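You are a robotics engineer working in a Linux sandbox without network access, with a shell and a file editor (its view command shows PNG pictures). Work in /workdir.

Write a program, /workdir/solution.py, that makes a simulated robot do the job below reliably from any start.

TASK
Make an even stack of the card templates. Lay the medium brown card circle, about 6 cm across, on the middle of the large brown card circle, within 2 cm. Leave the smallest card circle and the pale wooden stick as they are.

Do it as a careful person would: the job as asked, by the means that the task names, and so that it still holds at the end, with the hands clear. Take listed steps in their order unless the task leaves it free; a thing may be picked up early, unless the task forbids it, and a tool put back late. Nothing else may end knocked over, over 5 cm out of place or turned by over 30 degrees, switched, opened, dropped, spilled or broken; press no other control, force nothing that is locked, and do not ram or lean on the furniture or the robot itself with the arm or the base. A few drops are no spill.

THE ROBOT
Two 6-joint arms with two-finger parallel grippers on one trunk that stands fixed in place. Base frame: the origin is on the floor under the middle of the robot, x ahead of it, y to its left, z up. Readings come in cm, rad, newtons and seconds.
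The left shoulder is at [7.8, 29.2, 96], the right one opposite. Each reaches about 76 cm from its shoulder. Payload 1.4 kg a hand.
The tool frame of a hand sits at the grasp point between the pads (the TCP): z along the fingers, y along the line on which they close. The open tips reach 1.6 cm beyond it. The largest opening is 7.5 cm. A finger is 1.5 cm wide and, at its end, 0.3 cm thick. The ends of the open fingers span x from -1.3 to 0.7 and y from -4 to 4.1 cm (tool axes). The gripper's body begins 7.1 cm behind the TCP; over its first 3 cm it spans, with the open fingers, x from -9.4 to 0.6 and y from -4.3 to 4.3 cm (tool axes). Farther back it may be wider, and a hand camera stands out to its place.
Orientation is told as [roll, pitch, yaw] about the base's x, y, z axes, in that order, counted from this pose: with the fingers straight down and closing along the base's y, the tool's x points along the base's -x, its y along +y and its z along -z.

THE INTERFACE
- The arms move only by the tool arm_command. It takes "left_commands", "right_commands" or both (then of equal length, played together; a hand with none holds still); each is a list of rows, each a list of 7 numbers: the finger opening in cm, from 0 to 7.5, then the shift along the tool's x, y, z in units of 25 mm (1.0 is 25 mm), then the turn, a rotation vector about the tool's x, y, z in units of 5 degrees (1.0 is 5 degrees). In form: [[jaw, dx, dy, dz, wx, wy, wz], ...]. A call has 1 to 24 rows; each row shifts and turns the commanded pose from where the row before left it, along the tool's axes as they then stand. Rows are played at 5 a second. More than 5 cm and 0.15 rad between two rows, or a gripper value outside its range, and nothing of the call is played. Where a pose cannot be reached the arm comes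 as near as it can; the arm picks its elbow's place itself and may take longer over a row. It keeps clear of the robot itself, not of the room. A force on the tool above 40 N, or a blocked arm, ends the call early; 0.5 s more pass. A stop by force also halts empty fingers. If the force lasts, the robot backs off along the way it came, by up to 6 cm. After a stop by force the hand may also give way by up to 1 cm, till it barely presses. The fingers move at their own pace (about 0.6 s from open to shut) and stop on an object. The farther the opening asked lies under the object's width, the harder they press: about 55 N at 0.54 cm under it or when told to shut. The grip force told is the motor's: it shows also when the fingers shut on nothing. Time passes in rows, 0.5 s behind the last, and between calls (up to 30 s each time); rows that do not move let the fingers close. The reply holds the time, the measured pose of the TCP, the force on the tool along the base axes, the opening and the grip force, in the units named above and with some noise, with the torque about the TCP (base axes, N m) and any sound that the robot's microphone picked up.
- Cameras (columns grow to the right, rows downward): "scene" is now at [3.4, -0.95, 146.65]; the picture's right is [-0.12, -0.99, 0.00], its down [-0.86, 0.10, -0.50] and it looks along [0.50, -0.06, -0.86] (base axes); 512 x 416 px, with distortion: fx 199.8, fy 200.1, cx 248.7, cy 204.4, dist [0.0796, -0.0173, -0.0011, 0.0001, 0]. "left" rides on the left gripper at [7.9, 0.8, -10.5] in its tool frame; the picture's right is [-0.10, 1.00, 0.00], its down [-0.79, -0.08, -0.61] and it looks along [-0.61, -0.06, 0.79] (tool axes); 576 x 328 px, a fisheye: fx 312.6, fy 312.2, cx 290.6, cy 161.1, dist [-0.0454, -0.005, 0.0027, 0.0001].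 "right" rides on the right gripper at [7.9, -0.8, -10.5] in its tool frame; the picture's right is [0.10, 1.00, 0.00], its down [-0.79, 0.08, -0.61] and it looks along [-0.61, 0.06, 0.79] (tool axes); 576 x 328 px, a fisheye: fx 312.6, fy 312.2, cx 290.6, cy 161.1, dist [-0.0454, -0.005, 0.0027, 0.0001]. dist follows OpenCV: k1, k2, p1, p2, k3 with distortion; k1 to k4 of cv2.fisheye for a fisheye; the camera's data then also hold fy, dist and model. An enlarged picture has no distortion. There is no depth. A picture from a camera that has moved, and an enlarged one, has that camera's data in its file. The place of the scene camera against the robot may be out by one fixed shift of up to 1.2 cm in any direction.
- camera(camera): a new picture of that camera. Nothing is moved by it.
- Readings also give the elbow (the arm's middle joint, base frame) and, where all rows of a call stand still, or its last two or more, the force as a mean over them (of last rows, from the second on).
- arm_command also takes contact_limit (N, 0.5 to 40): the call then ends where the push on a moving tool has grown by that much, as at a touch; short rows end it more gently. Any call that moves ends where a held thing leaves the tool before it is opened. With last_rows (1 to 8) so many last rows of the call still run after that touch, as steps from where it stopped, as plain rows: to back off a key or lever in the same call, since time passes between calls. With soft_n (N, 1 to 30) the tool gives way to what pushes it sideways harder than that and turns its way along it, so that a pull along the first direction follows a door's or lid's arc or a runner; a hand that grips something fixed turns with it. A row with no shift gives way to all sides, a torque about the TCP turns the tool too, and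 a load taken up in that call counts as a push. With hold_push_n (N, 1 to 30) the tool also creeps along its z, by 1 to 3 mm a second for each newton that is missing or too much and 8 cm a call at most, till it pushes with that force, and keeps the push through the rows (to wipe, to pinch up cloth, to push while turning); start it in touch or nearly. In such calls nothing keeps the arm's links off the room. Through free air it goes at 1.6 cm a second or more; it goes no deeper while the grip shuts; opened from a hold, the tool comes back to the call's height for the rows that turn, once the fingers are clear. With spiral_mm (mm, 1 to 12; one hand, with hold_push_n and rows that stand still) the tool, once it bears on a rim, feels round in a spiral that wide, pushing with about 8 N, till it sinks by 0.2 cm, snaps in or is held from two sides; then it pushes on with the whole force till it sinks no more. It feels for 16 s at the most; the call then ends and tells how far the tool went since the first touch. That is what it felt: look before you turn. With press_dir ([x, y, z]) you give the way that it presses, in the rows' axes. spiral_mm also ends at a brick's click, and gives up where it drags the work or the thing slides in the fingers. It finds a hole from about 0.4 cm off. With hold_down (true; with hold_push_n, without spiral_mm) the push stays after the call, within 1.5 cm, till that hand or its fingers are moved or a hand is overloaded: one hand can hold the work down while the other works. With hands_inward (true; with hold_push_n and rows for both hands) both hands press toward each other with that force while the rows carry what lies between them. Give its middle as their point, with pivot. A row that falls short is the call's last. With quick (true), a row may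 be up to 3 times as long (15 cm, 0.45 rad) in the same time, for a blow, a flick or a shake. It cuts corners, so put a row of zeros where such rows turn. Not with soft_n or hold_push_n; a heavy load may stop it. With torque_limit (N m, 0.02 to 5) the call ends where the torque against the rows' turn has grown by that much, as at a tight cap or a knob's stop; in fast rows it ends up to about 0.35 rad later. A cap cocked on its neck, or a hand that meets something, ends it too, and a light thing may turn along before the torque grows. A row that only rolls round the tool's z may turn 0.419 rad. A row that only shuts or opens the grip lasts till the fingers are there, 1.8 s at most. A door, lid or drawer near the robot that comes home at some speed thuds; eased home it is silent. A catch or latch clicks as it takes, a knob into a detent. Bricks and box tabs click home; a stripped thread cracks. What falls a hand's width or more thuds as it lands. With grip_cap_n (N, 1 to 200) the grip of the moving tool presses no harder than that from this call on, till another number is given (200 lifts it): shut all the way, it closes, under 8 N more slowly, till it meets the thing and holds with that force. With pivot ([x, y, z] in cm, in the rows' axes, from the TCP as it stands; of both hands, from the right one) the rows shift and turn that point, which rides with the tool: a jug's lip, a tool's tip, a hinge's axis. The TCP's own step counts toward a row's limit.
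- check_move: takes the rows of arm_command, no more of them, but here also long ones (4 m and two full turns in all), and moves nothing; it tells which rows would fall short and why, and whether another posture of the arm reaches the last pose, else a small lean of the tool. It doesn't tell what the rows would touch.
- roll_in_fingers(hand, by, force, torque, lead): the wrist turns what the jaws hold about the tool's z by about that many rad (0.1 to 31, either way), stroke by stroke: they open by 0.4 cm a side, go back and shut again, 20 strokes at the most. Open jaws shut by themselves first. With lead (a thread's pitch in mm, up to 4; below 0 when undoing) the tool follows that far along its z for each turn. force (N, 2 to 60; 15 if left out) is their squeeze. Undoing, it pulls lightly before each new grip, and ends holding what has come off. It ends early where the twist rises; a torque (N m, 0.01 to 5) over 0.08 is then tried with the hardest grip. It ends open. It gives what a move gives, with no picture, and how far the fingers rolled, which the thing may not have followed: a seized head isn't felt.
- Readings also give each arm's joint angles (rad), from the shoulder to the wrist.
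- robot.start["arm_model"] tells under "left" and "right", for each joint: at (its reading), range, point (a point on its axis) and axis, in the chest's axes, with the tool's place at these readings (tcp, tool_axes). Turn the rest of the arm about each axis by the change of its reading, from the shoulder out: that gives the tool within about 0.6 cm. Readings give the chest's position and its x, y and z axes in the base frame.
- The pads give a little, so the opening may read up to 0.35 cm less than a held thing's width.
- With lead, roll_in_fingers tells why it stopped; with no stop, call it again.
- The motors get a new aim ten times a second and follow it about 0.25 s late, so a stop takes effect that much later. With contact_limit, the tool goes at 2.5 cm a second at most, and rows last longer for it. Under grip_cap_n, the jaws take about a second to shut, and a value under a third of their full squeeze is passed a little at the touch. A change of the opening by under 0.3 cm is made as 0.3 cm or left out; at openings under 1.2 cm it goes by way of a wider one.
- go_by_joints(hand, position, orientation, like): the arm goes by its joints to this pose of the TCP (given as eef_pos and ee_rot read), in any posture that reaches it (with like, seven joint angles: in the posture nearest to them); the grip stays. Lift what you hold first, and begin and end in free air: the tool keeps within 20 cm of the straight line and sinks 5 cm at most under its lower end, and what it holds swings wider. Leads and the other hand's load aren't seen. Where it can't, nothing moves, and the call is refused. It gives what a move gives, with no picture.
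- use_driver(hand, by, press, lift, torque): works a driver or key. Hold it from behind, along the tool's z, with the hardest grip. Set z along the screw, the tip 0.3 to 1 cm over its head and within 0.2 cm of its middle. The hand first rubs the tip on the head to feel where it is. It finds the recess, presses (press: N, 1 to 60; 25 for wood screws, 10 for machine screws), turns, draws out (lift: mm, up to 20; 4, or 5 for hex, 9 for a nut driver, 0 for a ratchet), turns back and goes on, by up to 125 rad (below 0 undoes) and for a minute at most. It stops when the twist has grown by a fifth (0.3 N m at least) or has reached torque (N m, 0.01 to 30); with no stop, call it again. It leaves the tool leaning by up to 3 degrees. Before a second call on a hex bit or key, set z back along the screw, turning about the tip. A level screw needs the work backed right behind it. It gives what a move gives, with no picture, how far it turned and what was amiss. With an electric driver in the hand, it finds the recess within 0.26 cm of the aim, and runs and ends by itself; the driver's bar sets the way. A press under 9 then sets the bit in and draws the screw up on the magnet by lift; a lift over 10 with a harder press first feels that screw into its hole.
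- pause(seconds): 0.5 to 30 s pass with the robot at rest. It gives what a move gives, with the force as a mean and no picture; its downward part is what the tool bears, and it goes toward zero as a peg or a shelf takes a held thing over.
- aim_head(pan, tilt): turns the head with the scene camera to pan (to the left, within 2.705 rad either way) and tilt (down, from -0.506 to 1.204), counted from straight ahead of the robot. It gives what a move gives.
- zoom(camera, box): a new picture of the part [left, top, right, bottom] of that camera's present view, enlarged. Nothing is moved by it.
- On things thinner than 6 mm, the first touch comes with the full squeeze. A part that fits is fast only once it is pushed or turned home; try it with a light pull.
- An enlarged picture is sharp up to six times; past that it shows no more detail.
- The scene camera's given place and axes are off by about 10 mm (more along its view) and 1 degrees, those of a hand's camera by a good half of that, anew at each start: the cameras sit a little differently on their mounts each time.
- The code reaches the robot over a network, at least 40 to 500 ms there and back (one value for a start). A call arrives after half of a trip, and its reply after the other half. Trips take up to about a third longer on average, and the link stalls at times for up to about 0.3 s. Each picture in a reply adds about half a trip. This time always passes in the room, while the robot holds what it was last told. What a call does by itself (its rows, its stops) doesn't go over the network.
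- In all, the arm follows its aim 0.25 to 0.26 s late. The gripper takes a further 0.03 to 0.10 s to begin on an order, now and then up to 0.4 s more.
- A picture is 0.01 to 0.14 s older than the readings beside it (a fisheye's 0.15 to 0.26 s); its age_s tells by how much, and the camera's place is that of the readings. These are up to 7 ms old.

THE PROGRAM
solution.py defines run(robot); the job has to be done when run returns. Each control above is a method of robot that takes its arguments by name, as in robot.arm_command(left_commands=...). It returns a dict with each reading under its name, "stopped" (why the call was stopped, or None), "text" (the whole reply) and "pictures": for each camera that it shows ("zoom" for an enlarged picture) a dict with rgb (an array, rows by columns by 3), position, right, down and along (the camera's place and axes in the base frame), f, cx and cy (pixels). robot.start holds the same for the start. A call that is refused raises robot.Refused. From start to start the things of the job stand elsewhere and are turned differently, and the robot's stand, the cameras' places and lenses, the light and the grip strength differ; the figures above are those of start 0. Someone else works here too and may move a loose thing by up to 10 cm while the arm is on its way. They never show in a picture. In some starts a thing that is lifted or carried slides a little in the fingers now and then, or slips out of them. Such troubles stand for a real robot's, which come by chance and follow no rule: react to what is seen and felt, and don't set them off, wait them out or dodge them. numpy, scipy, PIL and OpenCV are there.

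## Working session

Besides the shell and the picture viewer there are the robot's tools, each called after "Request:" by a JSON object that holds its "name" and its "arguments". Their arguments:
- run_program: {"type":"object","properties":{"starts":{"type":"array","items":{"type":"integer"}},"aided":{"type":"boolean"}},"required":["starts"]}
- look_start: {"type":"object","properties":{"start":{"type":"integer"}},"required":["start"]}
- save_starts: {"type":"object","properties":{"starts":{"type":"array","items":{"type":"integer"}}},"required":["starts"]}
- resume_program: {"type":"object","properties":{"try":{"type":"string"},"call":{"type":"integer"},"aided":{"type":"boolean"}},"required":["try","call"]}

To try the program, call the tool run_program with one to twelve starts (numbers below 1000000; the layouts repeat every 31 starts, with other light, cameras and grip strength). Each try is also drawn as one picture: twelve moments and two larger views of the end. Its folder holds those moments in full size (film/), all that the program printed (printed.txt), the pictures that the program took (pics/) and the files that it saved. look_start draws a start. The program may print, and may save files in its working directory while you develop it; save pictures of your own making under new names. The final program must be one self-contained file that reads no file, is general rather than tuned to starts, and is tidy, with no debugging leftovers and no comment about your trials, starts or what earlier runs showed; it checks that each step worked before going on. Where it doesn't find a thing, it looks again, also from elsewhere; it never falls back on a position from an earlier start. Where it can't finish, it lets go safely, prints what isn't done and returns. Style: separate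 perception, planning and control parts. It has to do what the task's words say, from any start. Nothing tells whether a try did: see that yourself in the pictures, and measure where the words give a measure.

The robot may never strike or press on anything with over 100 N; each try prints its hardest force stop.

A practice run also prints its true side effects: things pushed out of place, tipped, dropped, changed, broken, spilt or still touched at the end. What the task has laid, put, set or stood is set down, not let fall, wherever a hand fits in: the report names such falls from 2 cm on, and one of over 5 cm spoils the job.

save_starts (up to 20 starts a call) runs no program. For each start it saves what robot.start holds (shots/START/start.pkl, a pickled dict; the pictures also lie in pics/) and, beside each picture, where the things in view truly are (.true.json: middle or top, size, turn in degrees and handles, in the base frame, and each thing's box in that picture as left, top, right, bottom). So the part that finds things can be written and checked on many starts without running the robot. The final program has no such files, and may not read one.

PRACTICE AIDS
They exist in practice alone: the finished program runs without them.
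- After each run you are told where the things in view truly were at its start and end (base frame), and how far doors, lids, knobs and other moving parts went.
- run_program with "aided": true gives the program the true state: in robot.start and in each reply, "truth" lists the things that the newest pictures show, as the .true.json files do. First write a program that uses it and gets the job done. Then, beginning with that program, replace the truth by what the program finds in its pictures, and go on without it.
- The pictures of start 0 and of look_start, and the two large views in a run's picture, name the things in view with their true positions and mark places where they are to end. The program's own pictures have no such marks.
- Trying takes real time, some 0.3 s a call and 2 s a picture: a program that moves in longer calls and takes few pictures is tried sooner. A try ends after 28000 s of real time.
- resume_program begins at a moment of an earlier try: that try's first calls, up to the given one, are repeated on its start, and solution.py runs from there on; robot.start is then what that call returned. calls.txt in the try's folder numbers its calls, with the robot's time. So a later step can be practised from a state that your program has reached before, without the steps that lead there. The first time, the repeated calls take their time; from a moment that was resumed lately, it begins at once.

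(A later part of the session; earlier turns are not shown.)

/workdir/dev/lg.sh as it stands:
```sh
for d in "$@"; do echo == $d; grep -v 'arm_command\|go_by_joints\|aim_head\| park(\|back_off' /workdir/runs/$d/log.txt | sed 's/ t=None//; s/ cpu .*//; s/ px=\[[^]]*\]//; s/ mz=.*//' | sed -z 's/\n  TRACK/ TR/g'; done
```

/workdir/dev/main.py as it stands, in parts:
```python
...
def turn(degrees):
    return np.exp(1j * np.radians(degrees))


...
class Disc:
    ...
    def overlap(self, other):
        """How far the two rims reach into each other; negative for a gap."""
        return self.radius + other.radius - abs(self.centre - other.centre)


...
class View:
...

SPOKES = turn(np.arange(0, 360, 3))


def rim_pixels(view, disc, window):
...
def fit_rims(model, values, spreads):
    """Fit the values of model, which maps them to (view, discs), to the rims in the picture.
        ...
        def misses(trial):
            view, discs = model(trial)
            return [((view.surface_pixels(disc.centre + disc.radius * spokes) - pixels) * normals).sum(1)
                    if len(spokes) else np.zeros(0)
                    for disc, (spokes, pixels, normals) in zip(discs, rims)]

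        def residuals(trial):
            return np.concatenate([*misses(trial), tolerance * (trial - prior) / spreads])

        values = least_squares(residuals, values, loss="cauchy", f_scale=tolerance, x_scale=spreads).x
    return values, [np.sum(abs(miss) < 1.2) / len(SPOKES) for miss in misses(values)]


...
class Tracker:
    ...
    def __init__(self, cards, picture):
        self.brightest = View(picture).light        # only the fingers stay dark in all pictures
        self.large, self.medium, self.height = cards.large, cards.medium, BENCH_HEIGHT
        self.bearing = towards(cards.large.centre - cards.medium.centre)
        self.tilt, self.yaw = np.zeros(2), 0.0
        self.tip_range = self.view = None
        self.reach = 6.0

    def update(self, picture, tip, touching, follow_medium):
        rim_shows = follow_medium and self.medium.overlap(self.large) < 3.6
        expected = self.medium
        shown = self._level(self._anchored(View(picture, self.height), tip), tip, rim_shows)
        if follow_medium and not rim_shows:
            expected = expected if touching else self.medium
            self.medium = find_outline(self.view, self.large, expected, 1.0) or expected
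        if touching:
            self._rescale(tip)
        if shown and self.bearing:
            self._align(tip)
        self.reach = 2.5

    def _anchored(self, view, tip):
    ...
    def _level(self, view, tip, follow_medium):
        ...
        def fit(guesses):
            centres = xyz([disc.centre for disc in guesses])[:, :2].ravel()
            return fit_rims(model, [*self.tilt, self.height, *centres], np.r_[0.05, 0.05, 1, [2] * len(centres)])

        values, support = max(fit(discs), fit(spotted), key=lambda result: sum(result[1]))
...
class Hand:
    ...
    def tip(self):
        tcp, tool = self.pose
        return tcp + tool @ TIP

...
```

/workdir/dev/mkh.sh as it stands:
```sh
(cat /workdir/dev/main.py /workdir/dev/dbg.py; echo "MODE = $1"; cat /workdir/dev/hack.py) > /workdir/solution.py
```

```bash
cd /workdir; bash dev/lg.sh 032_start32 | grep -v check_move | cut -c1-200 | sed -n '/HACK END/,$p' | head -150
```

```text
HACK END
 stack(.)
   plan_route (11.31,7.77) (9.91,6.19) (9.75,3.25) (2.05,1.28)
   can_press left ['(46.34,-6.84)', '(44.95,-8.41)', '(43.55,-9.99)', '(33.64,-16.18)'] z=[-0.01 -0.56 -0.83] x=[-0.69  0.61 -0.4 ] -> True
 approach(left, ., ., True, (2.05,1.28))
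   [27] camera TRUE L=(30.90,-17.90) M-L=(14.60,12.20) |19.03|
left come_near((46.34,-6.84), .)
   [29] camera TRUE L=(30.90,-17.90) M-L=(14.60,12.20) |19.03| TR L=(30.43,-16.34) M-L=(15.49,11.39) |19.23| tip-M=(0.55,4.67) |4.71| h=75.02 tilt=[-2.22 -1.92] yaw=-3.6 range=14.36 sup=[0.48 0.71]
   [31] camera TRUE L=(30.90,-17.90) M-L=(14.60,12.20) |19.03| TR L=(30.59,-16.58) M-L=(15.48,11.42) |19.24| tip-M=(1.50,1.60) |2.20| h=75.26 tilt=[-2.25 -2.17] yaw=-3.6 range=14.36 sup=[0.67 1.  ]
   [32] zoom TRUE L=(30.90,-17.90) M-L=(14.60,12.20) |19.03|
   has_changed True
PRINT Setback: something was moved.
left lift(2.00)
   [40] camera TRUE L=(30.90,-17.90) M-L=(14.60,12.20) |19.03|
   [41] zoom TRUE L=(30.90,-17.90) M-L=(14.60,12.20) |19.03|
SURVEY L=(29.39,-20.38) r=8.20 M-L=(14.91,12.27) r=3.01
 stack(.)
   plan_route (9.60,6.98) (9.48,6.88) (6.69,7.85) (1.95,1.42)
   can_press left ['(46.25,-6.70)', '(40.94,-11.98)', '(40.82,-12.08)', '(31.34,-18.96)'] z=[ 0.   -0.62 -0.79] x=[-0.97  0.18 -0.14] -> True
 approach(left, ., ., True, (1.95,1.42))
   [43] camera TRUE L=(30.90,-17.90) M-L=(14.60,12.20) |19.03|
left come_near((46.25,-6.70), .)
   [45] camera TRUE L=(30.90,-17.90) M-L=(14.60,12.20) |19.03| TR L=(31.50,-17.42) M-L=(14.91,12.27) |19.31| tip-M=(-0.18,5.93) |5.93| h=74.99 tilt=[-1.7  -2.35] yaw=0.0 range=14.40 sup=[0.01 1.  ]
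   [47] camera TRUE L=(30.90,-17.90) M-L=(14.60,12.20) |19.03| TR L=(31.33,-17.55) M-L=(14.91,12.27) |19.31| tip-M=(1.83,1.58) |2.42| h=75.08 tilt=[-2.   -2.73] yaw=0.0 range=14.40 sup=[0.1 1. ]
   [48] zoom TRUE L=(30.90,-17.90) M-L=(14.60,12.20) |19.03|
   has_changed False
 set_down(left, ., True, (1.95,1.42), 0.25)
left land((48.19,-3.87), 75.08, 3.00)
   [56] camera TRUE L=(30.90,-17.90) M-L=(14.60,12.20) |19.03| TR L=(31.51,-17.15) M-L=(14.55,11.97) |18.84| tip-M=(2.22,1.43) |2.64| h=75.04 tilt=[-2.21 -2.73] yaw=1.0 range=14.42 sup=[0.23 0.94]
 cross_rim(left, ., .)
left drag((-3.52,-3.55), 2.00)
   [60] camera TRUE L=(30.90,-17.90) M-L=(11.10,8.50) |13.98| TR L=(31.41,-17.32) M-L=(11.17,8.54) |14.06| tip-M=(2.02,1.58) |2.57| h=75.04 tilt=[-2.64 -2.52] yaw=1.0 range=14.36 sup=[0.34 0.9 ]
left drag((-1.57,-1.56), 2.00)
   [63] camera TRUE L=(30.90,-17.90) M-L=(9.60,6.90) |11.82| TR L=(31.39,-17.26) M-L=(9.64,6.99) |11.90| tip-M=(2.05,1.56) |2.57| h=75.03 tilt=[-2.75 -2.53] yaw=1.0 range=14.35 sup=[0.39 0.93]
left press(10.00)
left drag((-2.95,0.86), 1.50)
   [68] camera TRUE L=(30.80,-17.90) M-L=(7.20,7.60) |10.47| TR L=(31.20,-16.86) M-L=(7.20,7.53) |10.42| tip-M=(1.96,1.68) |2.58| h=74.73 tilt=[-3.84 -2.94] yaw=1.0 range=14.12 sup=[0.4 0.7]
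left press(3.00)
 slide_to_middle(left, right, .)
left drag((-0.83,-0.87), 2.00)
   [71] camera TRUE L=(30.80,-17.90) M-L=(6.30,7.00) |9.42| TR L=(31.40,-17.11) M-L=(6.31,7.01) |9.43| tip-M=(2.01,1.62) |2.59| h=74.98 tilt=[-3.11 -2.87] yaw=1.0 range=14.12 sup=[0.38 0.62]
   holder_options 99 options
   can_press right ['(27.25,-21.72)'] z=[ 0.05  0.05 -1.  ] x=[-0.11  0.99  0.05] -> True
 approach(right, ., ., False, (-4.15,-4.61))
   [73] camera TRUE L=(30.80,-17.90) M-L=(6.30,7.00) |9.42|
right come_near((27.25,-21.72), .)
   [75] camera TRUE L=(30.80,-17.90) M-L=(6.30,7.00) |9.42| TR L=(31.29,-17.63) M-L=(6.31,7.01) |9.43| tip-M=(-10.78,-11.87) |16.03| h=75.55 tilt=[-0.67  0.31] yaw=0.0 range=14.38 sup=[0.55]
   [77] camera TRUE L=(30.80,-17.90) M-L=(6.30,7.00) |9.42| TR L=(30.90,-17.68) M-L=(6.31,7.01) |9.43| tip-M=(-10.20,-11.49) |15.36| h=75.52 tilt=[-0.56  0.77] yaw=0.0 range=14.38 sup=[0.5]
 set_down(right, ., False, (-4.15,-4.61), 0.70)
right land((26.75,-22.29), 75.52, 3.00)
   [84] camera TRUE L=(30.80,-17.90) M-L=(6.20,7.00) |9.35| TR L=(30.73,-17.58) M-L=(6.31,7.01) |9.43| tip-M=(-10.35,-11.76) |15.67| h=75.60 tilt=[1.55 1.54] yaw=0.0 range=14.30 sup=[0.47]
right press(6.00)
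left drag(0, 2.00)
   [86] camera TRUE L=(30.80,-17.90) M-L=(6.20,7.00) |9.35| TR L=(31.47,-17.16) M-L=(6.24,7.03) |9.41| tip-M=(2.01,1.65) |2.60| h=74.98 tilt=[-3.11 -2.4 ] yaw=1.0 range=14.20 sup=[0.36 0.61]
left drag((-1.65,-1.86), 2.00)
   [89] camera TRUE L=(30.80,-17.90) M-L=(4.60,5.10) |6.87|
   find_outline None TR L=(31.31,-17.24) M-L=(4.01,6.29) |7.46| tip-M=(2.81,0.59) |2.87| h=74.96 tilt=[-1.9  -2.19] yaw=1.0 range=15.73 sup=[0.39]
   find_outline None
 withdraw(left, ., .)
left drag((2.56,4.01))
PRINT Setback: the medium card does not show on top of the large one.
right lift(2.00)
left lift(2.00)
   [106] camera TRUE L=(30.80,-17.90) M-L=(7.10,9.00) |11.46|
   [107] zoom TRUE L=(30.80,-17.90) M-L=(7.10,9.00) |11.46|
SURVEY L=(29.32,-20.36) r=8.20 M-L=(7.31,9.06) r=3.00
 stack(.)
   plan_route (8.26,8.41) (10.34,5.50) (7.71,6.84) (2.12,1.13)
   can_press left ['(38.76,-10.17)', '(39.70,-10.82)', '(41.78,-13.73)', '(31.44,-19.23)'] z=[-0.05 -0.64 -0.77] x=[-0.93  0.31 -0.2 ] -> True
 approach(left, ., ., True, (2.12,1.13))
   [109] camera TRUE L=(30.80,-17.90) M-L=(7.10,9.00) |11.46|
left come_near((38.76,-10.17), .)
   [111] camera TRUE L=(30.80,-17.90) M-L=(7.10,9.00) |11.46| TR L=(31.51,-17.24) M-L=(7.28,9.02) |11.59| tip-M=(0.10,5.92) |5.92| h=75.22 tilt=[-2.63 -2.03] yaw=-0.5 range=14.40 sup=[0.43 0.88]
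   [113] camera TRUE L=(30.80,-17.90) M-L=(7.10,9.00) |11.46| TR L=(31.22,-17.14) M-L=(7.34,8.90) |11.54| tip-M=(2.00,1.22) |2.35| h=75.16 tilt=[-2.93 -2.21] yaw=-0.5 range=14.40 sup=[0.47 0.88]
   [114] zoom TRUE L=(30.80,-17.90) M-L=(7.10,9.00) |11.46|
   has_changed False
 set_down(left, ., True, (2.12,1.13), 0.25)
left land((40.68,-7.11), 75.16, 3.00)
   [122] camera TRUE L=(30.80,-17.90) M-L=(7.10,9.00) |11.46| TR L=(31.29,-17.05) M-L=(7.36,8.90) |11.55| tip-M=(2.02,1.30) |2.40| h=75.04 tilt=[-2.92 -2.28] yaw=-0.5 range=14.26 sup=[0.53 0.79]
 cross_rim(left, ., .)
left drag((0.90,-0.49), 2.00)
   [124] camera TRUE L=(30.80,-17.90) M-L=(7.60,8.60) |11.48| TR L=(31.53,-17.05) M-L=(7.74,8.58) |11.56| tip-M=(2.14,1.19) |2.45| h=75.02 tilt=[-2.96 -2.22] yaw=-0.5 range=14.22 sup=[0.51 0.85]
left drag((0.52,-0.17), 2.00)
   [126] camera TRUE L=(30.80,-17.90) M-L=(7.90,8.50) |11.60| TR L=(31.55,-17.02) M-L=(8.05,8.40) |11.63| tip-M=(2.20,1.13) |2.47| h=75.02 tilt=[-2.9  -2.23] yaw=-0.5 range=14.25 sup=[0.48 0.93]
left drag((2.29,-2.90), 2.00)
   [129] camera TRUE L=(30.80,-17.90) M-L=(10.20,6.00) |11.83| TR L=(31.40,-17.05) M-L=(10.45,5.75) |11.92| tip-M=(2.31,0.93) |2.49| h=75.05 tilt=[-2.65 -2.41] yaw=-0.5 range=14.26 sup=[0.38 0.95]
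left press(12.00)
left drag((-2.74,1.09), 1.50)
   [134] camera TRUE L=(30.80,-17.80) M-L=(8.00,6.90) |10.56| TR L=(30.98,-16.68) M-L=(8.29,6.65) |10.63| tip-M=(2.25,1.08) |2.50| h=74.71 tilt=[-3.72 -2.65] yaw=-0.5 range=13.97 sup=[0.38 0.77]
left press(3.00)
 slide_to_middle(left, right, .)
left drag((-1.11,-0.89), 2.00)
   [137] camera TRUE L=(30.80,-17.80) M-L=(6.80,6.30) |9.27| TR L=(31.22,-17.02) M-L=(7.09,6.22) |9.43| tip-M=(2.32,0.95) |2.51| h=75.03 tilt=[-3.09 -2.69] yaw=-0.5 range=14.01 sup=[0.37 0.64]
   holder_options 99 options
   can_press right ['(26.55,-21.11)'] z=[ 0.05  0.05 -1.  ] x=[-0.15  0.99  0.04] -> True
 approach(right, ., ., False, (-4.66,-4.09))
   [139] camera TRUE L=(30.80,-17.80) M-L=(6.80,6.30) |9.27|
right come_near((26.55,-21.11), .)
   [141] camera TRUE L=(30.80,-17.80) M-L=(6.80,6.30) |9.27| TR L=(31.25,-17.33) M-L=(7.09,6.22) |9.43| tip-M=(-12.28,-10.63) |16.24| h=75.73 tilt=[-0.15 -0.44] yaw=0.0 range=14.38 sup=[0.54]
   [143] camera TRUE L=(30.80,-17.80) M-L=(6.80,6.30) |9.27| TR L=(30.81,-17.45) M-L=(7.09,6.22) |9.43| tip-M=(-10.83,-10.18) |14.86| h=75.66 tilt=[0.36 0.71] yaw=0.0 range=14.38 sup=[0.47]
 set_down(right, ., False, (-4.66,-4.09), 0.70)
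right land((26.15,-21.54), 75.66, 3.00)
   [151] camera TRUE L=(30.70,-17.80) M-L=(6.80,6.30) |9.27| TR L=(30.78,-17.50) M-L=(7.09,6.22) |9.43| tip-M=(-11.92,-10.41) |15.82| h=75.63 tilt=[1.   0.04] yaw=0.0 range=14.09 sup=[0.46]
right press(6.00)
left drag(0, 2.00)
   [153] camera TRUE L=(30.70,-17.80) M-L=(6.80,6.30) |9.27| TR L=(31.30,-16.93) M-L=(7.00,6.15) |9.31| tip-M=(2.33,0.94) |2.51| h=75.03 tilt=[-3.06 -2.62] yaw=-0.5 range=14.05 sup=[0.38 0.64]
left drag((-1.81,-1.59), 2.00)
   [156] camera TRUE L=(30.70,-17.80) M-L=(5.10,4.60) |6.87|
   find_outline None
PRINT Setback: the fingertip is not on the surface.
right lift(2.00)
left lift(2.00)
   [169] camera TRUE L=(30.70,-17.80) M-L=(5.00,4.50) |6.73|
   [170] zoom TRUE L=(30.70,-17.80) M-L=(5.00,4.50) |6.73|
   [171] zoom TRUE L=(30.70,-17.80) M-L=(5.00,4.50) |6.73|
   find_outline (34.27,-15.85)
SURVEY L=(29.22,-20.35) r=8.20 M-L=(5.05,4.50) r=3.00
 stack(.)
   can_press left ['(35.62,-14.65)', '(30.57,-19.15)'] z=[-0.18 -0.57 -0.8 ] x=[-0.95  0.31 -0.01] -> True
 approach(left, ., ., True, (1.35,1.20))
   [173] camera TRUE L=(30.70,-17.80) M-L=(5.00,4.50) |6.73|
left come_near((35.62,-14.65), .)
   [175] camera TRUE L=(30.70,-17.80) M-L=(5.00,4.50) |6.73|
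   find_outline (36.86,-12.82) TR L=(31.86,-17.32) M-L=(5.00,4.50) |6.73| tip-M=(0.63,4.84) |4.88| h=75.31 tilt=[-2.99 -1.81] yaw=0.0 range=14.40 sup=[0.43]
   [177] camera TRUE L=(30.70,-17.80) M-L=(5.00,4.50) |6.73|
   find_outline (36.52,-13.02) TR L=(31.57,-17.47) M-L=(4.95,4.45) |6.66| tip-M=(1.41,1.46) |2.03| h=75.07 tilt=[-2.69 -2.24] yaw=0.0 range=14.40 sup=[0.41]
   [178] zoom TRUE L=(30.70,-17.80) M-L=(5.00,4.50) |6.73|
   has_changed False
 set_down(left, ., True, (1.35,1.20), 0.50)
left land((37.86,-11.82), 75.07, 3.00)
   [185] camera TRUE L=(30.70,-17.80) M-L=(5.00,4.50) |6.73|
   find_outline (36.57,-12.77) TR L=(31.52,-17.14) M-L=(4.99,4.50) |6.72| tip-M=(1.31,1.02) |1.66| h=75.26 tilt=[-3.11 -2.3 ] yaw=0.0 range=14.58 sup=[0.45]
 slide_to_middle(left, right, .)
   holder_options 97 options
   can_press right ['(26.91,-21.29)'] z=[ 0.05  0.05 -1.  ] x=[-0.13  0.99  0.04] -> True
 approach(right, ., ., False, (-4.61,-4.16))
   [187] camera TRUE L=(30.70,-17.80) M-L=(5.00,4.50) |6.73|
right come_near((26.91,-21.29), .)
   [189] camera TRUE L=(30.70,-17.80) M-L=(5.00,4.50) |6.73| TR L=(31.18,-17.38) M-L=(4.99,4.50) |6.72| tip-M=(-9.65,-9.11) |13.27| h=75.67 tilt=[-0.2  -0.12] yaw=0.0 range=14.41 sup=[0.53]
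   [191] camera TRUE L=(30.70,-17.80) M-L=(5.00,4.50) |6.73| TR L=(30.69,-17.01) M-L=(4.99,4.50) |6.72| tip-M=(-9.25,-9.14) |13.00| h=76.12 tilt=[ 2.   -0.08] yaw=0.0 range=14.41 sup=[0.5]
 set_down(right, ., False, (-4.61,-4.16), 0.70)
right land((26.09,-21.16), 76.12, 3.00)
   [199] camera TRUE L=(30.70,-17.80) M-L=(5.00,4.50) |6.73|
PRINT Setback: the fingertip is not on the surface.
left lift(2.00)
right lift(2.00)
   [212] camera TRUE L=(30.80,-17.80) M-L=(4.80,4.60) |6.65|
   [213] zoom TRUE L=(30.80,-17.80) M-L=(4.80,4.60) |6.65|
   [214] zoom TRUE L=(30.80,-17.80) M-L=(4.80,4.60) |6.65|
   find_outline (34.18,-15.80)
```

View /workdir/runs/032_start32/film.png

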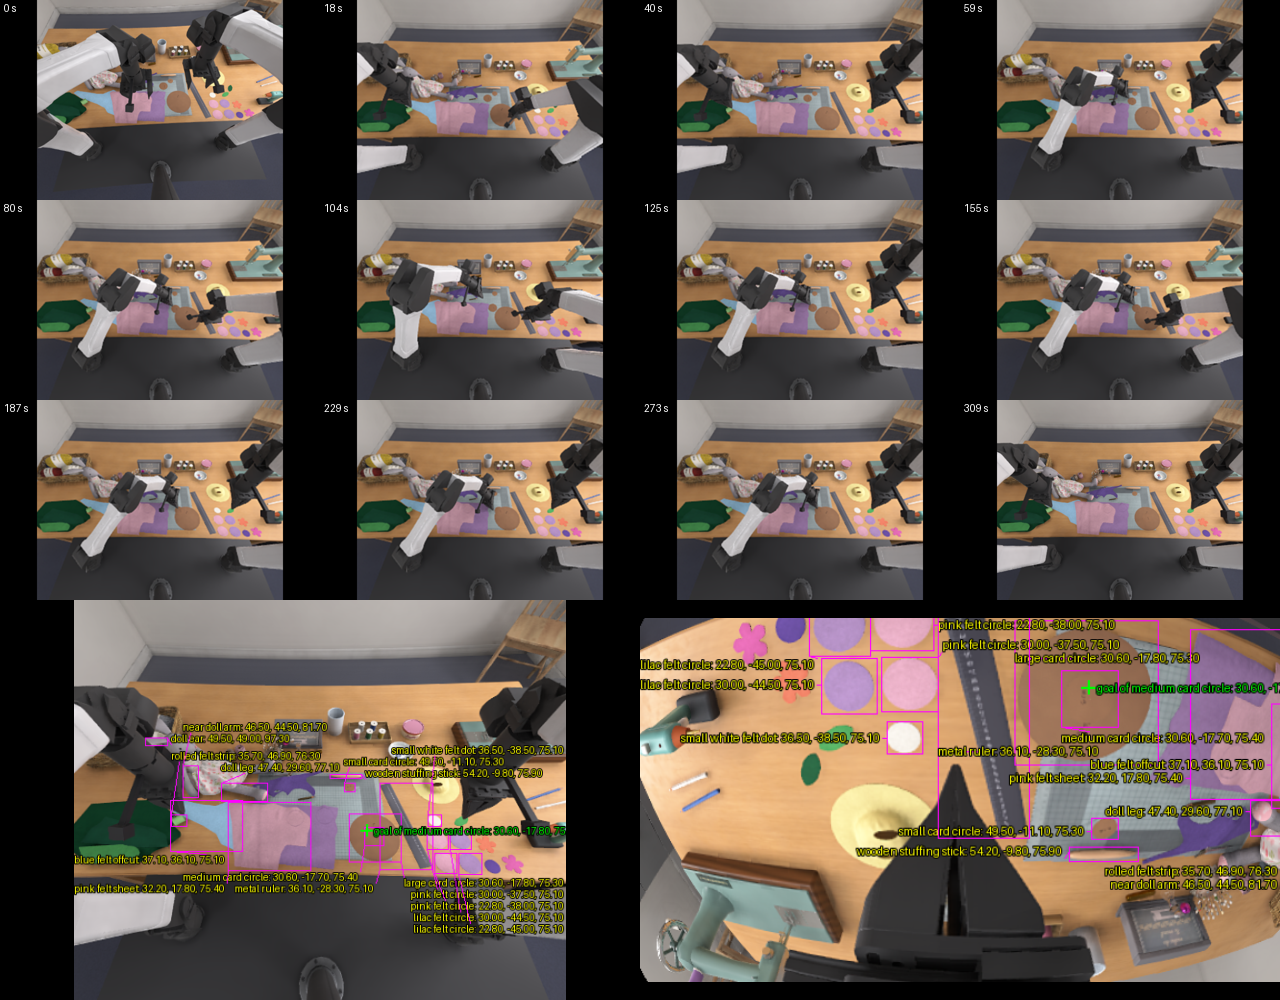

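```bash
cd /workdir; cat dev/pv.py; cat dev/t14.py; python dev/pv.py runs/032_start32 v0.png 86 89 189 191
```

```text
# usage: pv.py rundir out.png n1 n2 ...   draws the tracker's discs on the pictures of those calls
import sys, pickle, numpy as np, cv2
sys.path.insert(0,'/workdir/dev')
import main as m
d=pickle.load(open(sys.argv[1]+'/dbg.pkl','rb'))
pics=dict(d['pics']); st={s['n']:s for s in d['states']}
out=[]
for n in map(int,sys.argv[3:]):
    p=list(pics[n].values())[0]
    im=np.ascontiguousarray(p['rgb'][...,::-1]).copy()
    if n in st:
        s=st[n]; v=m.View(p,s['height']); v.origin=s['origin']; v.axes=s['axes']
        for (c,r),col in ((s['large'],(0,255,0)),(s['medium'],(255,255,0))):
            for q in v.surface_pixels(c+r*m.SPOKES[::3]): cv2.circle(im,tuple(int(round(x)) for x in q),1,col,-1)
        if s['tip_pixel'] is not None: cv2.circle(im,tuple(int(x) for x in s['tip_pixel']),2,(0,0,255),-1)
    im=cv2.resize(im,(576,int(im.shape[0]*576/im.shape[1])))
    im=np.vstack([im,np.zeros((max(0,328-im.shape[0]),576,3),np.uint8)])
    cv2.putText(im,str(n),(5,20),0,0.7,(0,255,255),2); out.append(im)
H=max(o.shape[0] for o in out); out=[np.vstack([o,np.zeros((H-o.shape[0],576,3),np.uint8)]) for o in out]
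if len(out)%2: out.append(out[0]*0)
cv2.imwrite(sys.argv[2],np.vstack([np.hstack(out[i:i+2]) for i in range(0,len(out),2)]))
# replay the trackers on saved pictures: t14.py module runs...
import sys,pickle,glob,re,numpy as np,importlib,types
sys.path.insert(0,'/workdir/dev'); m=importlib.import_module(sys.argv[1])
np.set_printoptions(precision=2,suppress=True,linewidth=220)
verbose='-v' in sys.argv
for run in [a for a in sys.argv[2:] if a!='-v']:
    d=pickle.load(open(run+'/dbg.pkl','rb')); pics=dict(d['pics']); log=open(run+'/log.txt').read()
    truth={int(n):(complex(float(a),float(b)),complex(float(c),float(e))) for n,a,b,c,e in re.findall(r'\[(\d+)\] camera.*TRUE L=\(([-\d.]+),([-\d.]+)\) M-L=\(([-\d.]+),([-\d.]+)\)',log)}
    tr={}; last={}; out={}
    for s in d['states']:
        (side,p),=pics[s['n']].items(); tip=s['tip']; touching=abs(tip[2]-s['height'])<1e-6
        follow=len(s['support'])==2 or side=='left'
        if tip[2]>81:
            cards=types.SimpleNamespace(large=m.Disc(s['large'][0]+1+1j,s['large'][1]),medium=m.Disc(s['medium'][0]+1+1j,s['medium'][1]))
            tr[side]=m.Tracker(cards,p); last[side]=None
        t=tr[side]
        if follow and touching and last[side] is not None and abs(truth[s['n']][1]-last[side][1])>0.25: t.medium=t.medium.at(t.medium.centre+m.flat(tip-last[side][0]))
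        try: t.update(p,tip,touching,follow)
        except m.Setback as e: print(run,s['n'],e); continue
        last[side]=(tip,truth[s['n']][1]) if touching else None
        L,ML=truth[s['n']]; k=8.05/t.large.radius
        e=abs((t.medium.centre-t.large.centre)*k-ML) if follow else 0
        out.setdefault(side,[]).append((e,t.large.centre-L,np.degrees(t.tilt),t.support,touching,t.tip_range))
        if verbose: print(s['n'],side,f"e={e:.2f} dL={t.large.centre-L:.2f} tip-M={m.flat(tip)-t.medium.centre:.2f} h={t.height:.2f} rg={t.tip_range:.2f}",np.degrees(t.tilt),np.array(t.support))
    line=f"{run[5:]:12s}"
    for side,o in out.items():
        e=np.array([x[0] for x in o]); tl=np.array([x[2] for x in o]); dl=np.array([x[1] for x in o if x[4]] or [0])
        line+=f" | {side[0]} e={e.mean():.2f}/{e.max():.2f} dL={abs(dl-dl.mean()).max():.2f} tilt={abs(tl-np.median(tl,0)).max():.1f} sup={min(x[3][-1] for x in o):.2f}"
    print(line)
```

View /workdir/v0.png

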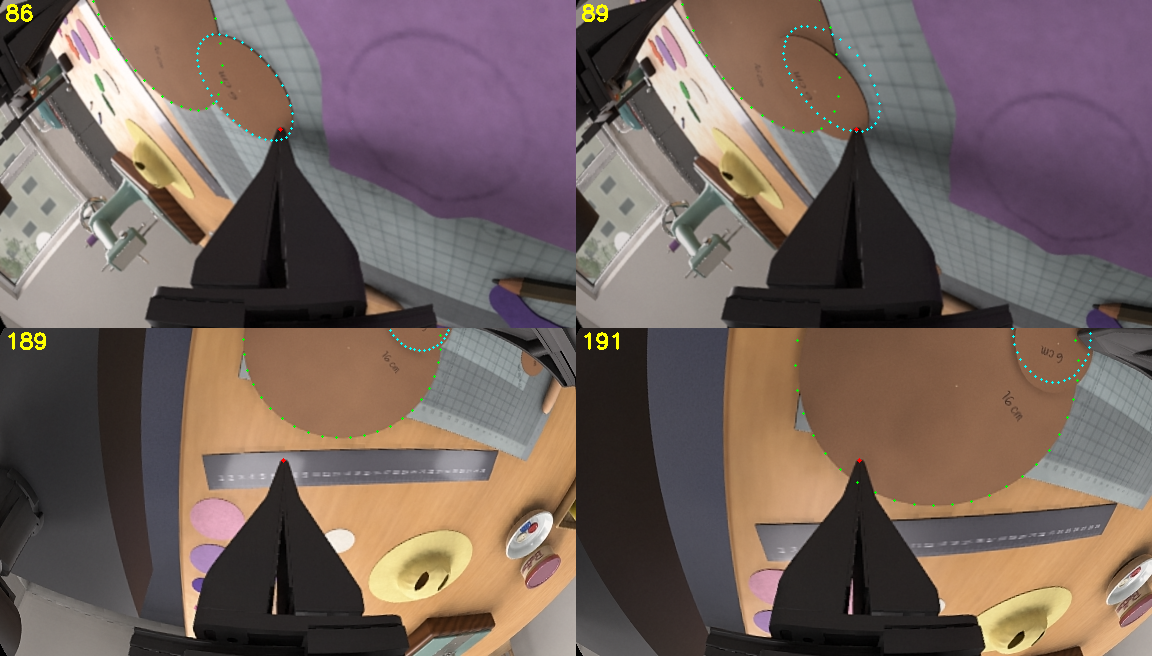

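```bash
cd /workdir; cp dev/main.py dev/main_v4.py; python - <<'EOF'
p='dev/t14.py'; s=open(p).read()
s=s.replace("verbose='-v' in sys.argv\n","""verbose='-v' in sys.argv
_fr=m.fit_rims; _S=[]
def _w(*a,**k):
    r=_fr(*a,**k); _S.append(r[1]); return r
m.fit_rims=_w
""")
s=s.replace("        last[side]=(tip,truth","        t.support=max(_S[-2:],key=sum)\n        last[side]=(tip,truth")
s=s.replace("follow=len(s['support'])==2 or side=='left'","follow=len(s['support'])==2 or side=='left'")
s=s.replace("sup={min(","rg={np.ptp([x[5] for x in o if x[4]] or [0]):.2f} sup={min(")
open(p,'w').write(s)

p='dev/main.py'; s=open(p).read()
s=s.replace('''        def residuals(trial):
            return np.concatenate([*misses(trial), tolerance * (trial - prior) / spreads])

        values = least_squares(residuals, values, loss="cauchy", f_scale=tolerance, x_scale=spreads).x
''','''        def residuals(trial):
            miss = np.concatenate(misses(trial)) / tolerance
            return np.r_[RIM_WEIGHT * np.sign(miss) * np.sqrt(np.log1p(miss ** 2)), (trial - prior) / spreads]

        values = least_squares(residuals, values, x_scale=spreads).x
''')
s=s.replace('''SPOKES = turn(np.arange(0, 360, 3))
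''','''SPOKES = turn(np.arange(0, 360, 3))
RIM_WEIGHT = 0.5            # neighbouring spokes err alike, so each counts for less
''')
s=s.replace('''        self.reach = 6.0

    def update(self, picture, tip, touching, follow_medium):
        rim_shows = follow_medium and self.medium.overlap(self.large) < 3.6
        expected = self.medium
''','''        self.reach, self.tilt_doubt, self.height_doubt = 6.0, 0.05, 0.7

    def update(self, picture, tip, touching, follow_medium):
        rim_shows = follow_medium and self.medium.overlap(self.large) < 3.6
        expected = self.medium
        if touching:
            self.height = tip[2]
''')
s=s.replace('''        self.reach = 2.5
''','''        self.reach, self.tilt_doubt, self.height_doubt = 2.5, 0.012, 0.08 if touching else 0.3
''')
s=s.replace('''            return fit_rims(model, [*self.tilt, self.height, *centres], np.r_[0.05, 0.05, 1, [2] * len(centres)])
''','''            doubts = np.r_[self.tilt_doubt, self.tilt_doubt, self.height_doubt, [2.0] * len(centres)]
            return fit_rims(model, [*self.tilt, self.height, *centres], doubts)
''')
open(p,'w').write(s)
EOF
ls -d runs/02[7-9]* runs/03*; nproc
R=$(ls -d runs/02[7-9]* runs/03*)
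for m in main_v4 main; do echo $m; echo $R | tr ' ' '\n' | OMP_NUM_THREADS=1 xargs -P 8 -n 1 python dev/t14.py $m | sort; done
```

```text
runs/027_start12
runs/027_start3
runs/027_start5
runs/027_start8
runs/028_start0
runs/028_start12
runs/028_start13
runs/028_start15
runs/029_start10
runs/029_start14
runs/029_start33
runs/029_start9
runs/030_start40
runs/030_start43
runs/031_start31
runs/031_start36
runs/032_start32
runs/032_start38
2
main_v4
027_start12  | l e=0.17/0.53 dL=0.29 tilt=2.0 rg=0.81 sup=0.36 | r e=0.00/0.00 dL=0.20 tilt=0.2 rg=0.11 sup=0.41
027_start3   | l e=0.22/0.37 dL=0.35 tilt=0.9 rg=0.55 sup=0.47 | r e=0.00/0.00 dL=0.05 tilt=0.4 rg=0.01 sup=0.44
027_start5   | l e=0.18/0.35 dL=0.28 tilt=1.1 rg=0.48 sup=0.62 | r e=0.00/0.00 dL=0.00 tilt=0.2 rg=0.00 sup=0.48
027_start8   | l e=0.09/0.17 dL=0.25 tilt=0.8 rg=0.44 sup=0.58 | r e=0.00/0.00 dL=0.00 tilt=0.4 rg=0.00 sup=0.44
028_start0   | l e=0.12/0.24 dL=0.22 tilt=0.7 rg=0.79 sup=0.54 | r e=0.00/0.00 dL=0.00 tilt=0.5 rg=0.00 sup=0.47
028_start12  | l e=0.07/0.18 dL=0.20 tilt=0.9 rg=0.46 sup=0.53 | r e=0.00/0.00 dL=0.00 tilt=0.1 rg=0.00 sup=0.62
028_start13  | l e=0.11/0.24 dL=0.26 tilt=0.8 rg=0.55 sup=0.50 | r e=0.00/0.00 dL=0.00 tilt=0.4 rg=0.00 sup=0.48
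028_start15  | l e=0.10/0.31 dL=0.27 tilt=0.8 rg=0.64 sup=0.52 | r e=0.00/0.00 dL=0.00 tilt=0.7 rg=0.00 sup=0.49
029_start10  | l e=0.09/0.21 dL=0.31 tilt=0.4 rg=0.63 sup=0.60 | r e=0.00/0.00 dL=0.05 tilt=0.4 rg=0.02 sup=0.44
029_start14  | l e=0.20/0.26 dL=0.26 tilt=0.6 rg=0.56 sup=0.57 | r e=0.00/0.00 dL=0.00 tilt=0.7 rg=0.00 sup=0.47
029_start33  | l e=0.26/0.43 dL=0.48 tilt=1.0 rg=0.60 sup=0.40 | r e=0.00/0.00 dL=0.00 tilt=0.3 rg=0.00 sup=0.51
029_start9   | l e=0.14/0.30 dL=0.35 tilt=1.2 rg=0.60 sup=0.45 | r e=0.00/0.00 dL=0.00 tilt=0.5 rg=0.00 sup=0.49
030_start40  | l e=0.11/0.30 dL=0.32 tilt=0.9 rg=0.58 sup=0.36 | r e=0.00/0.00 dL=0.41 tilt=3.6 rg=0.24 sup=0.47
030_start43  | l e=0.14/0.34 dL=0.26 tilt=0.8 rg=0.55 sup=0.46 | r e=0.00/0.00 dL=0.07 tilt=0.7 rg=0.12 sup=0.49
031_start31  | l e=0.13/0.25 dL=0.38 tilt=0.9 rg=0.71 sup=0.45 | r e=0.00/0.00 dL=0.00 tilt=0.6 rg=0.00 sup=0.45
031_start36  | l e=0.15/0.38 dL=0.79 tilt=1.7 rg=0.55 sup=0.57 | r e=0.00/0.00 dL=0.00 tilt=0.2 rg=0.00 sup=0.49
032_start32  | r e=0.00/0.00 dL=0.34 tilt=8.6 rg=1.47 sup=0.45 | l e=0.38/3.53 dL=0.53 tilt=4.8 rg=1.68 sup=0.33
032_start38  | r e=0.00/0.00 dL=0.19 tilt=1.4 rg=0.20 sup=0.47 | l e=0.38/0.82 dL=0.45 tilt=2.4 rg=1.35 sup=0.43
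runs/032_start32 287 the fingertip is not on the surface
main
027_start12  | l e=0.18/0.46 dL=0.26 tilt=1.5 rg=0.58 sup=0.36 | r e=0.00/0.00 dL=0.19 tilt=0.3 rg=0.18 sup=0.42
027_start3   | l e=0.23/0.35 dL=0.35 tilt=0.8 rg=0.40 sup=0.47 | r e=0.00/0.00 dL=0.06 tilt=0.3 rg=0.02 sup=0.44
027_start5   | l e=0.18/0.31 dL=0.29 tilt=1.0 rg=0.35 sup=0.61 | r e=0.00/0.00 dL=0.00 tilt=0.3 rg=0.00 sup=0.49
027_start8   | l e=0.08/0.15 dL=0.27 tilt=0.8 rg=0.43 sup=0.55 | r e=0.00/0.00 dL=0.00 tilt=0.2 rg=0.00 sup=0.44
028_start0   | l e=0.11/0.20 dL=0.25 tilt=0.7 rg=0.64 sup=0.54 | r e=0.00/0.00 dL=0.00 tilt=0.4 rg=0.00 sup=0.47
028_start12  | l e=0.06/0.12 dL=0.22 tilt=0.7 rg=0.37 sup=0.52 | r e=0.00/0.00 dL=0.00 tilt=0.1 rg=0.00 sup=0.62
028_start13  | l e=0.12/0.24 dL=0.26 tilt=0.3 rg=0.37 sup=0.51 | r e=0.00/0.00 dL=0.00 tilt=0.7 rg=0.00 sup=0.47
028_start15  | l e=0.10/0.30 dL=0.27 tilt=0.5 rg=0.43 sup=0.50 | r e=0.00/0.00 dL=0.00 tilt=0.3 rg=0.00 sup=0.48
029_start10  | l e=0.08/0.18 dL=0.31 tilt=0.4 rg=0.52 sup=0.57 | r e=0.00/0.00 dL=0.06 tilt=0.1 rg=0.00 sup=0.44
029_start14  | l e=0.21/0.33 dL=0.26 tilt=0.5 rg=0.44 sup=0.59 | r e=0.00/0.00 dL=0.00 tilt=0.3 rg=0.00 sup=0.48
029_start33  | l e=0.28/0.44 dL=0.56 tilt=0.7 rg=0.25 sup=0.37 | r e=0.00/0.00 dL=0.00 tilt=0.1 rg=0.00 sup=0.50
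029_start9   | l e=0.15/0.30 dL=0.36 tilt=0.9 rg=0.46 sup=0.43 | r e=0.00/0.00 dL=0.00 tilt=0.3 rg=0.00 sup=0.48
030_start40  | l e=0.10/0.29 dL=0.31 tilt=0.8 rg=0.47 sup=0.35 | r e=0.00/0.00 dL=0.45 tilt=1.7 rg=0.20 sup=0.48
030_start43  | l e=0.15/0.27 dL=0.29 tilt=0.6 rg=0.45 sup=0.47 | r e=0.00/0.00 dL=0.08 tilt=0.5 rg=0.04 sup=0.50
031_start31  | l e=0.12/0.23 dL=0.38 tilt=0.8 rg=0.66 sup=0.47 | r e=0.00/0.00 dL=0.00 tilt=0.7 rg=0.00 sup=0.46
031_start36  | l e=0.16/0.38 dL=0.80 tilt=1.6 rg=0.49 sup=0.58 | r e=0.00/0.00 dL=0.00 tilt=0.0 rg=0.00 sup=0.49
032_start32  | r e=0.00/0.00 dL=0.16 tilt=1.3 rg=0.44 sup=0.42 | l e=0.34/1.45 dL=0.75 tilt=3.1 rg=0.53 sup=0.38
032_start38  | r e=0.00/0.00 dL=0.08 tilt=0.8 rg=0.12 sup=0.47 | l e=0.37/0.82 dL=0.52 tilt=2.5 rg=0.24 sup=0.41
```

```bash
cd /workdir; python dev/t14.py main runs/032_start32 -v | cut -c1-130; python dev/t10.py 2>&1 | tail -25
```

```text
10 right e=0.00 dL=0.61+0.23j tip-M=-19.47-16.83j h=75.59 rg=14.38 [-1.6   1.57] [0.6]
12 right e=0.00 dL=0.27+0.25j tip-M=-14.47-12.71j h=75.57 rg=14.38 [-1.52  1.32] [0.62]
19 right e=0.00 dL=0.08+0.29j tip-M=-14.61-12.64j h=75.77 rg=14.64 [-1.46  1.13] [0.61]
29 left e=1.19 dL=-0.46+1.63j tip-M=0.57+4.62j h=74.98 rg=14.36 [-2.12 -1.86] [0.47 0.71]
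31 left e=1.14 dL=-0.32+1.32j tip-M=1.51+1.60j h=75.21 rg=14.36 [-2.22 -2.16] [0.68 1.  ]
45 left e=0.16 dL=0.60+0.48j tip-M=-0.18+5.93j h=74.98 rg=14.40 [-1.62 -2.33] [0.03 1.  ]
47 left e=0.16 dL=0.43+0.33j tip-M=1.83+1.60j h=75.06 rg=14.40 [-1.83 -2.59] [0.1 1. ]
56 left e=0.56 dL=0.62+0.74j tip-M=2.22+1.46j h=75.04 rg=14.43 [-2.13 -2.71] [0.23 0.94]
60 left e=0.18 dL=0.51+0.58j tip-M=2.03+1.59j h=75.04 rg=14.39 [-2.57 -2.51] [0.34 0.91]
63 left e=0.15 dL=0.49+0.63j tip-M=2.06+1.56j h=75.03 rg=14.37 [-2.7 -2.5] [0.39 0.93]
68 left e=0.39 dL=0.29+1.22j tip-M=1.99+1.69j h=74.73 rg=14.33 [-3.28 -2.56] [0.36 0.71]
71 left e=0.12 dL=0.58+0.75j tip-M=2.02+1.62j h=74.98 rg=14.24 [-2.97 -2.66] [0.38 0.62]
75 right e=0.00 dL=0.51+0.34j tip-M=-10.81-11.94j h=75.59 rg=14.38 [-0.44  0.19] [0.55]
77 right e=0.00 dL=0.16+0.25j tip-M=-10.26-11.52j h=75.59 rg=14.38 [-0.46  0.28] [0.5]
84 right e=0.00 dL=0.11+0.12j tip-M=-10.53-11.57j h=75.60 rg=14.39 [-0.22  0.54] [0.46]
86 left e=0.13 dL=0.68+0.76j tip-M=2.01+1.64j h=74.98 rg=14.22 [-3.05 -2.43] [0.36 0.61]
89 left e=0.19 dL=0.64+0.63j tip-M=2.04+1.90j h=74.96 rg=14.28 [-3.43 -1.94] [0.41]
111 left e=0.16 dL=0.71+0.66j tip-M=0.10+5.92j h=75.22 rg=14.40 [-2.6 -2. ] [0.43 0.88]
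113 left e=0.28 dL=0.42+0.76j tip-M=2.00+1.23j h=75.16 rg=14.40 [-2.89 -2.15] [0.47 0.88]
122 left e=0.29 dL=0.49+0.85j tip-M=2.02+1.31j h=75.04 rg=14.26 [-2.92 -2.25] [0.52 0.79]
124 left e=0.18 dL=0.73+0.85j tip-M=2.15+1.19j h=75.02 rg=14.23 [-2.95 -2.23] [0.51 0.85]
126 left e=0.26 dL=0.75+0.88j tip-M=2.20+1.13j h=75.02 rg=14.24 [-2.9  -2.24] [0.47 0.93]
129 left e=0.35 dL=0.61+0.83j tip-M=2.31+0.94j h=75.05 rg=14.25 [-2.68 -2.39] [0.38 0.95]
134 left e=0.63 dL=0.10+1.34j tip-M=2.28+1.08j h=74.71 rg=14.15 [-3.23 -2.4 ] [0.33 0.77]
137 left e=0.24 dL=0.40+0.75j tip-M=2.32+0.95j h=75.03 rg=14.09 [-2.99 -2.55] [0.37 0.64]
141 right e=0.00 dL=0.39+0.41j tip-M=-12.21-10.58j h=75.64 rg=14.38 [-0.27 -0.11] [0.54]
143 right e=0.00 dL=0.11+0.27j tip-M=-10.93-10.09j h=75.68 rg=14.38 [-0.19  0.06] [0.49]
151 right e=0.00 dL=0.10+0.19j tip-M=-11.94-10.31j h=75.63 rg=14.28 [-0.02  0.27] [0.49]
153 left e=0.26 dL=0.59+0.86j tip-M=2.33+0.94j h=75.03 rg=14.07 [-3.03 -2.58] [0.38 0.65]
175 left e=0.13 dL=1.09+0.50j tip-M=0.70+4.81j h=75.22 rg=14.40 [-2.77 -1.65] [0.43]
177 left e=0.16 dL=0.73+0.44j tip-M=1.50+1.35j h=75.17 rg=14.40 [-2.87 -1.81] [0.4]
185 left e=0.08 dL=0.75+0.71j tip-M=1.32+0.95j h=75.26 rg=14.52 [-3.16 -2.04] [0.44]
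189 right e=0.00 dL=0.45+0.38j tip-M=-9.62-9.07j h=75.63 rg=14.41 [-0.31  0.03] [0.53]
191 right e=0.00 dL=0.14+0.31j tip-M=-9.40-8.65j h=75.74 rg=14.41 [-0.27  0.13] [0.47]
218 left e=1.03 dL=0.24+2.40j tip-M=1.52+3.44j h=75.37 rg=14.32 [-0.1   0.93] [0.38]
220 left e=1.45 dL=-0.06+2.17j tip-M=0.62+3.42j h=75.51 rg=14.32 [-0.47  0.53] [0.38]
229 left e=0.16 dL=0.49+0.46j tip-M=0.22+4.16j h=75.15 rg=14.47 [-2.56 -1.43] [0.56]
233 right e=0.00 dL=0.54+0.26j tip-M=-7.07-12.96j h=75.51 rg=14.37 [-0.37 -0.26] [0.5]
235 right e=0.00 dL=0.18+0.18j tip-M=-6.58-12.35j h=75.58 rg=14.37 [-0.39 -0.19] [0.52]
242 right e=0.00 dL=0.11+0.05j tip-M=-6.90-12.23j h=75.50 rg=14.20 [-0.27  0.22] [0.42]
244 left e=0.17 dL=0.67+0.43j tip-M=0.18+4.14j h=75.15 rg=14.51 [-3.27 -1.4 ] [0.48]
263 left e=0.30 dL=1.11+0.69j tip-M=1.16+4.41j h=75.02 rg=14.37 [-2.53 -1.33] [0.43]
265 left e=0.27 dL=0.81+0.41j tip-M=1.48+1.53j h=75.14 rg=14.37 [-2.65 -1.94] [0.4]
274 left e=0.22 dL=0.67+0.71j tip-M=1.60+0.92j h=75.26 rg=14.58 [-3.06 -2.16] [0.42]
278 right e=0.00 dL=0.49+0.52j tip-M=-9.49-9.26j h=75.62 rg=14.40 [-0.6  -0.03] [0.51]
280 right e=0.00 dL=0.21+0.30j tip-M=-8.27-7.94j h=75.56 rg=14.40 [-0.81  0.27] [0.51]
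287 right e=0.00 dL=0.23+0.02j tip-M=-9.13-8.75j h=75.58 rg=14.57 [-1.09  0.83] [0.46]
289 left e=0.25 dL=0.78+0.61j tip-M=1.60+0.92j h=75.26 rg=14.58 [-3.12 -2.12] [0.4]
293 left e=0.01 dL=0.63+0.75j tip-M=1.56+0.71j h=75.27 rg=14.59 [-3.26 -1.83] [0.47]
297 left e=0.04 dL=0.73+0.80j tip-M=1.56+0.71j h=75.26 rg=14.60 [-3.36 -1.5 ] [0.47]
032_start32  | r e=0.00/0.00 dL=0.16 tilt=1.3 rg=0.44 sup=0.42 | l e=0.34/1.45 dL=0.75 tilt=3.1 rg=0.53 sup=0.38
029_start9 76 true (0.10,0.00) L r=8.18 s=0.52 sup=0.97 | M None s=0.12 sup=1.00 outline (0.10,0.10) 0.27
030_start40 6 true (12.50,9.30) L r=8.00 s=0.52 sup=0.98 | M ('(12.27,9.30)', np.float64(2.97)) s=0.58 sup=1.00 
030_start40 78 true (2.30,0.90) L r=8.01 s=0.52 sup=0.98 | M None s=0.11 sup=1.00 outline (2.25,0.90) 0.46
030_start40 125 true (0.10,-0.10) L r=8.00 s=0.52 sup=0.97 | M None s=0.11 sup=1.00 outline (0.10,-0.10) 0.50
030_start40 152 true (0.20,-0.10) L r=8.01 s=0.46 sup=0.96 | M None s=0.11 sup=1.00 outline (0.20,-0.05) 0.49
030_start43 6 true (12.50,9.30) L r=8.35 s=0.50 sup=0.88 | M ('(12.93,9.80)', np.float64(3.1)) s=0.56 sup=1.00 
030_start43 99 true (2.30,0.80) L r=8.35 s=0.51 sup=0.91 | M None s=0.14 sup=1.00 outline (2.25,0.95) 0.17
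030_start43 160 true (0.20,-0.10) L r=8.35 s=0.51 sup=0.88 | M None s=0.14 sup=1.00 outline (0.05,-0.10) 0.15
030_start43 186 true (0.20,-0.20) L r=8.35 s=0.47 sup=0.83 | M None s=0.14 sup=1.00 outline (0.00,-0.15) 0.16
031_start31 6 true (12.50,9.30) L r=8.17 s=0.53 sup=0.97 | M ('(12.77,9.43)', np.float64(3.03)) s=0.57 sup=1.00 
031_start31 29 true (12.40,9.40) L r=8.18 s=0.53 sup=0.97 | M ('(12.65,9.48)', np.float64(3.03)) s=0.57 sup=1.00 
031_start31 100 true (-0.10,0.10) L r=8.18 s=0.54 sup=0.97 | M None s=0.23 sup=0.80 outline (-0.20,0.15) 0.27
031_start36 6 true (12.50,9.30) L r=8.12 s=0.53 sup=0.94 | M ('(12.55,9.36)', np.float64(3.0)) s=0.59 sup=1.00 
031_start36 50 true (14.50,11.20) L r=8.13 s=0.53 sup=0.96 | M ('(14.62,11.23)', np.float64(3.01)) s=0.58 sup=1.00 
031_start36 134 true (0.20,0.10) L r=8.13 s=0.53 sup=0.98 | M None s=0.12 sup=1.00 outline (0.15,0.10) 0.27
032_start32 6 true (12.50,9.30) L r=8.17 s=0.52 sup=0.98 | M ('(12.71,9.34)', np.float64(3.01)) s=0.58 sup=1.00 
032_start32 40 true (14.60,12.20) L r=8.20 s=0.42 sup=0.85 | M ('(14.91,12.27)', np.float64(3.01)) s=0.58 sup=1.00 
032_start32 106 true (7.10,9.00) L r=8.20 s=0.41 sup=0.87 | M ('(7.31,9.06)', np.float64(3.0)) s=0.56 sup=0.92 
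032_start32 169 true (5.00,4.50) L r=8.20 s=0.35 sup=0.74 | M None s=0.23 sup=0.33 outline (5.10,4.50) 0.22
032_start32 212 true (4.80,4.60) L r=8.20 s=0.36 sup=0.73 | M None s=0.23 sup=0.32 outline (4.95,4.50) 0.22
032_start32 257 true (5.00,4.60) L r=8.20 s=0.36 sup=0.73 | M None s=0.23 sup=0.33 outline (4.95,4.55) 0.22
032_start32 310 true (0.00,0.10) L r=8.20 s=0.41 sup=0.83 | M None s=0.12 sup=1.00 outline (0.05,0.20) 0.21
032_start38 6 true (12.50,9.30) L r=8.10 s=0.53 sup=0.97 | M ('(12.49,9.57)', np.float64(3.0)) s=0.58 sup=1.00 
032_start38 41 true (14.60,12.20) L r=8.11 s=0.44 sup=0.88 | M ('(14.54,12.53)', np.float64(3.0)) s=0.58 sup=1.00 
032_start38 133 true (0.10,0.10) L r=8.10 s=0.43 sup=0.86 | M None s=0.24 sup=0.84 outline (0.05,0.05) 0.34
```

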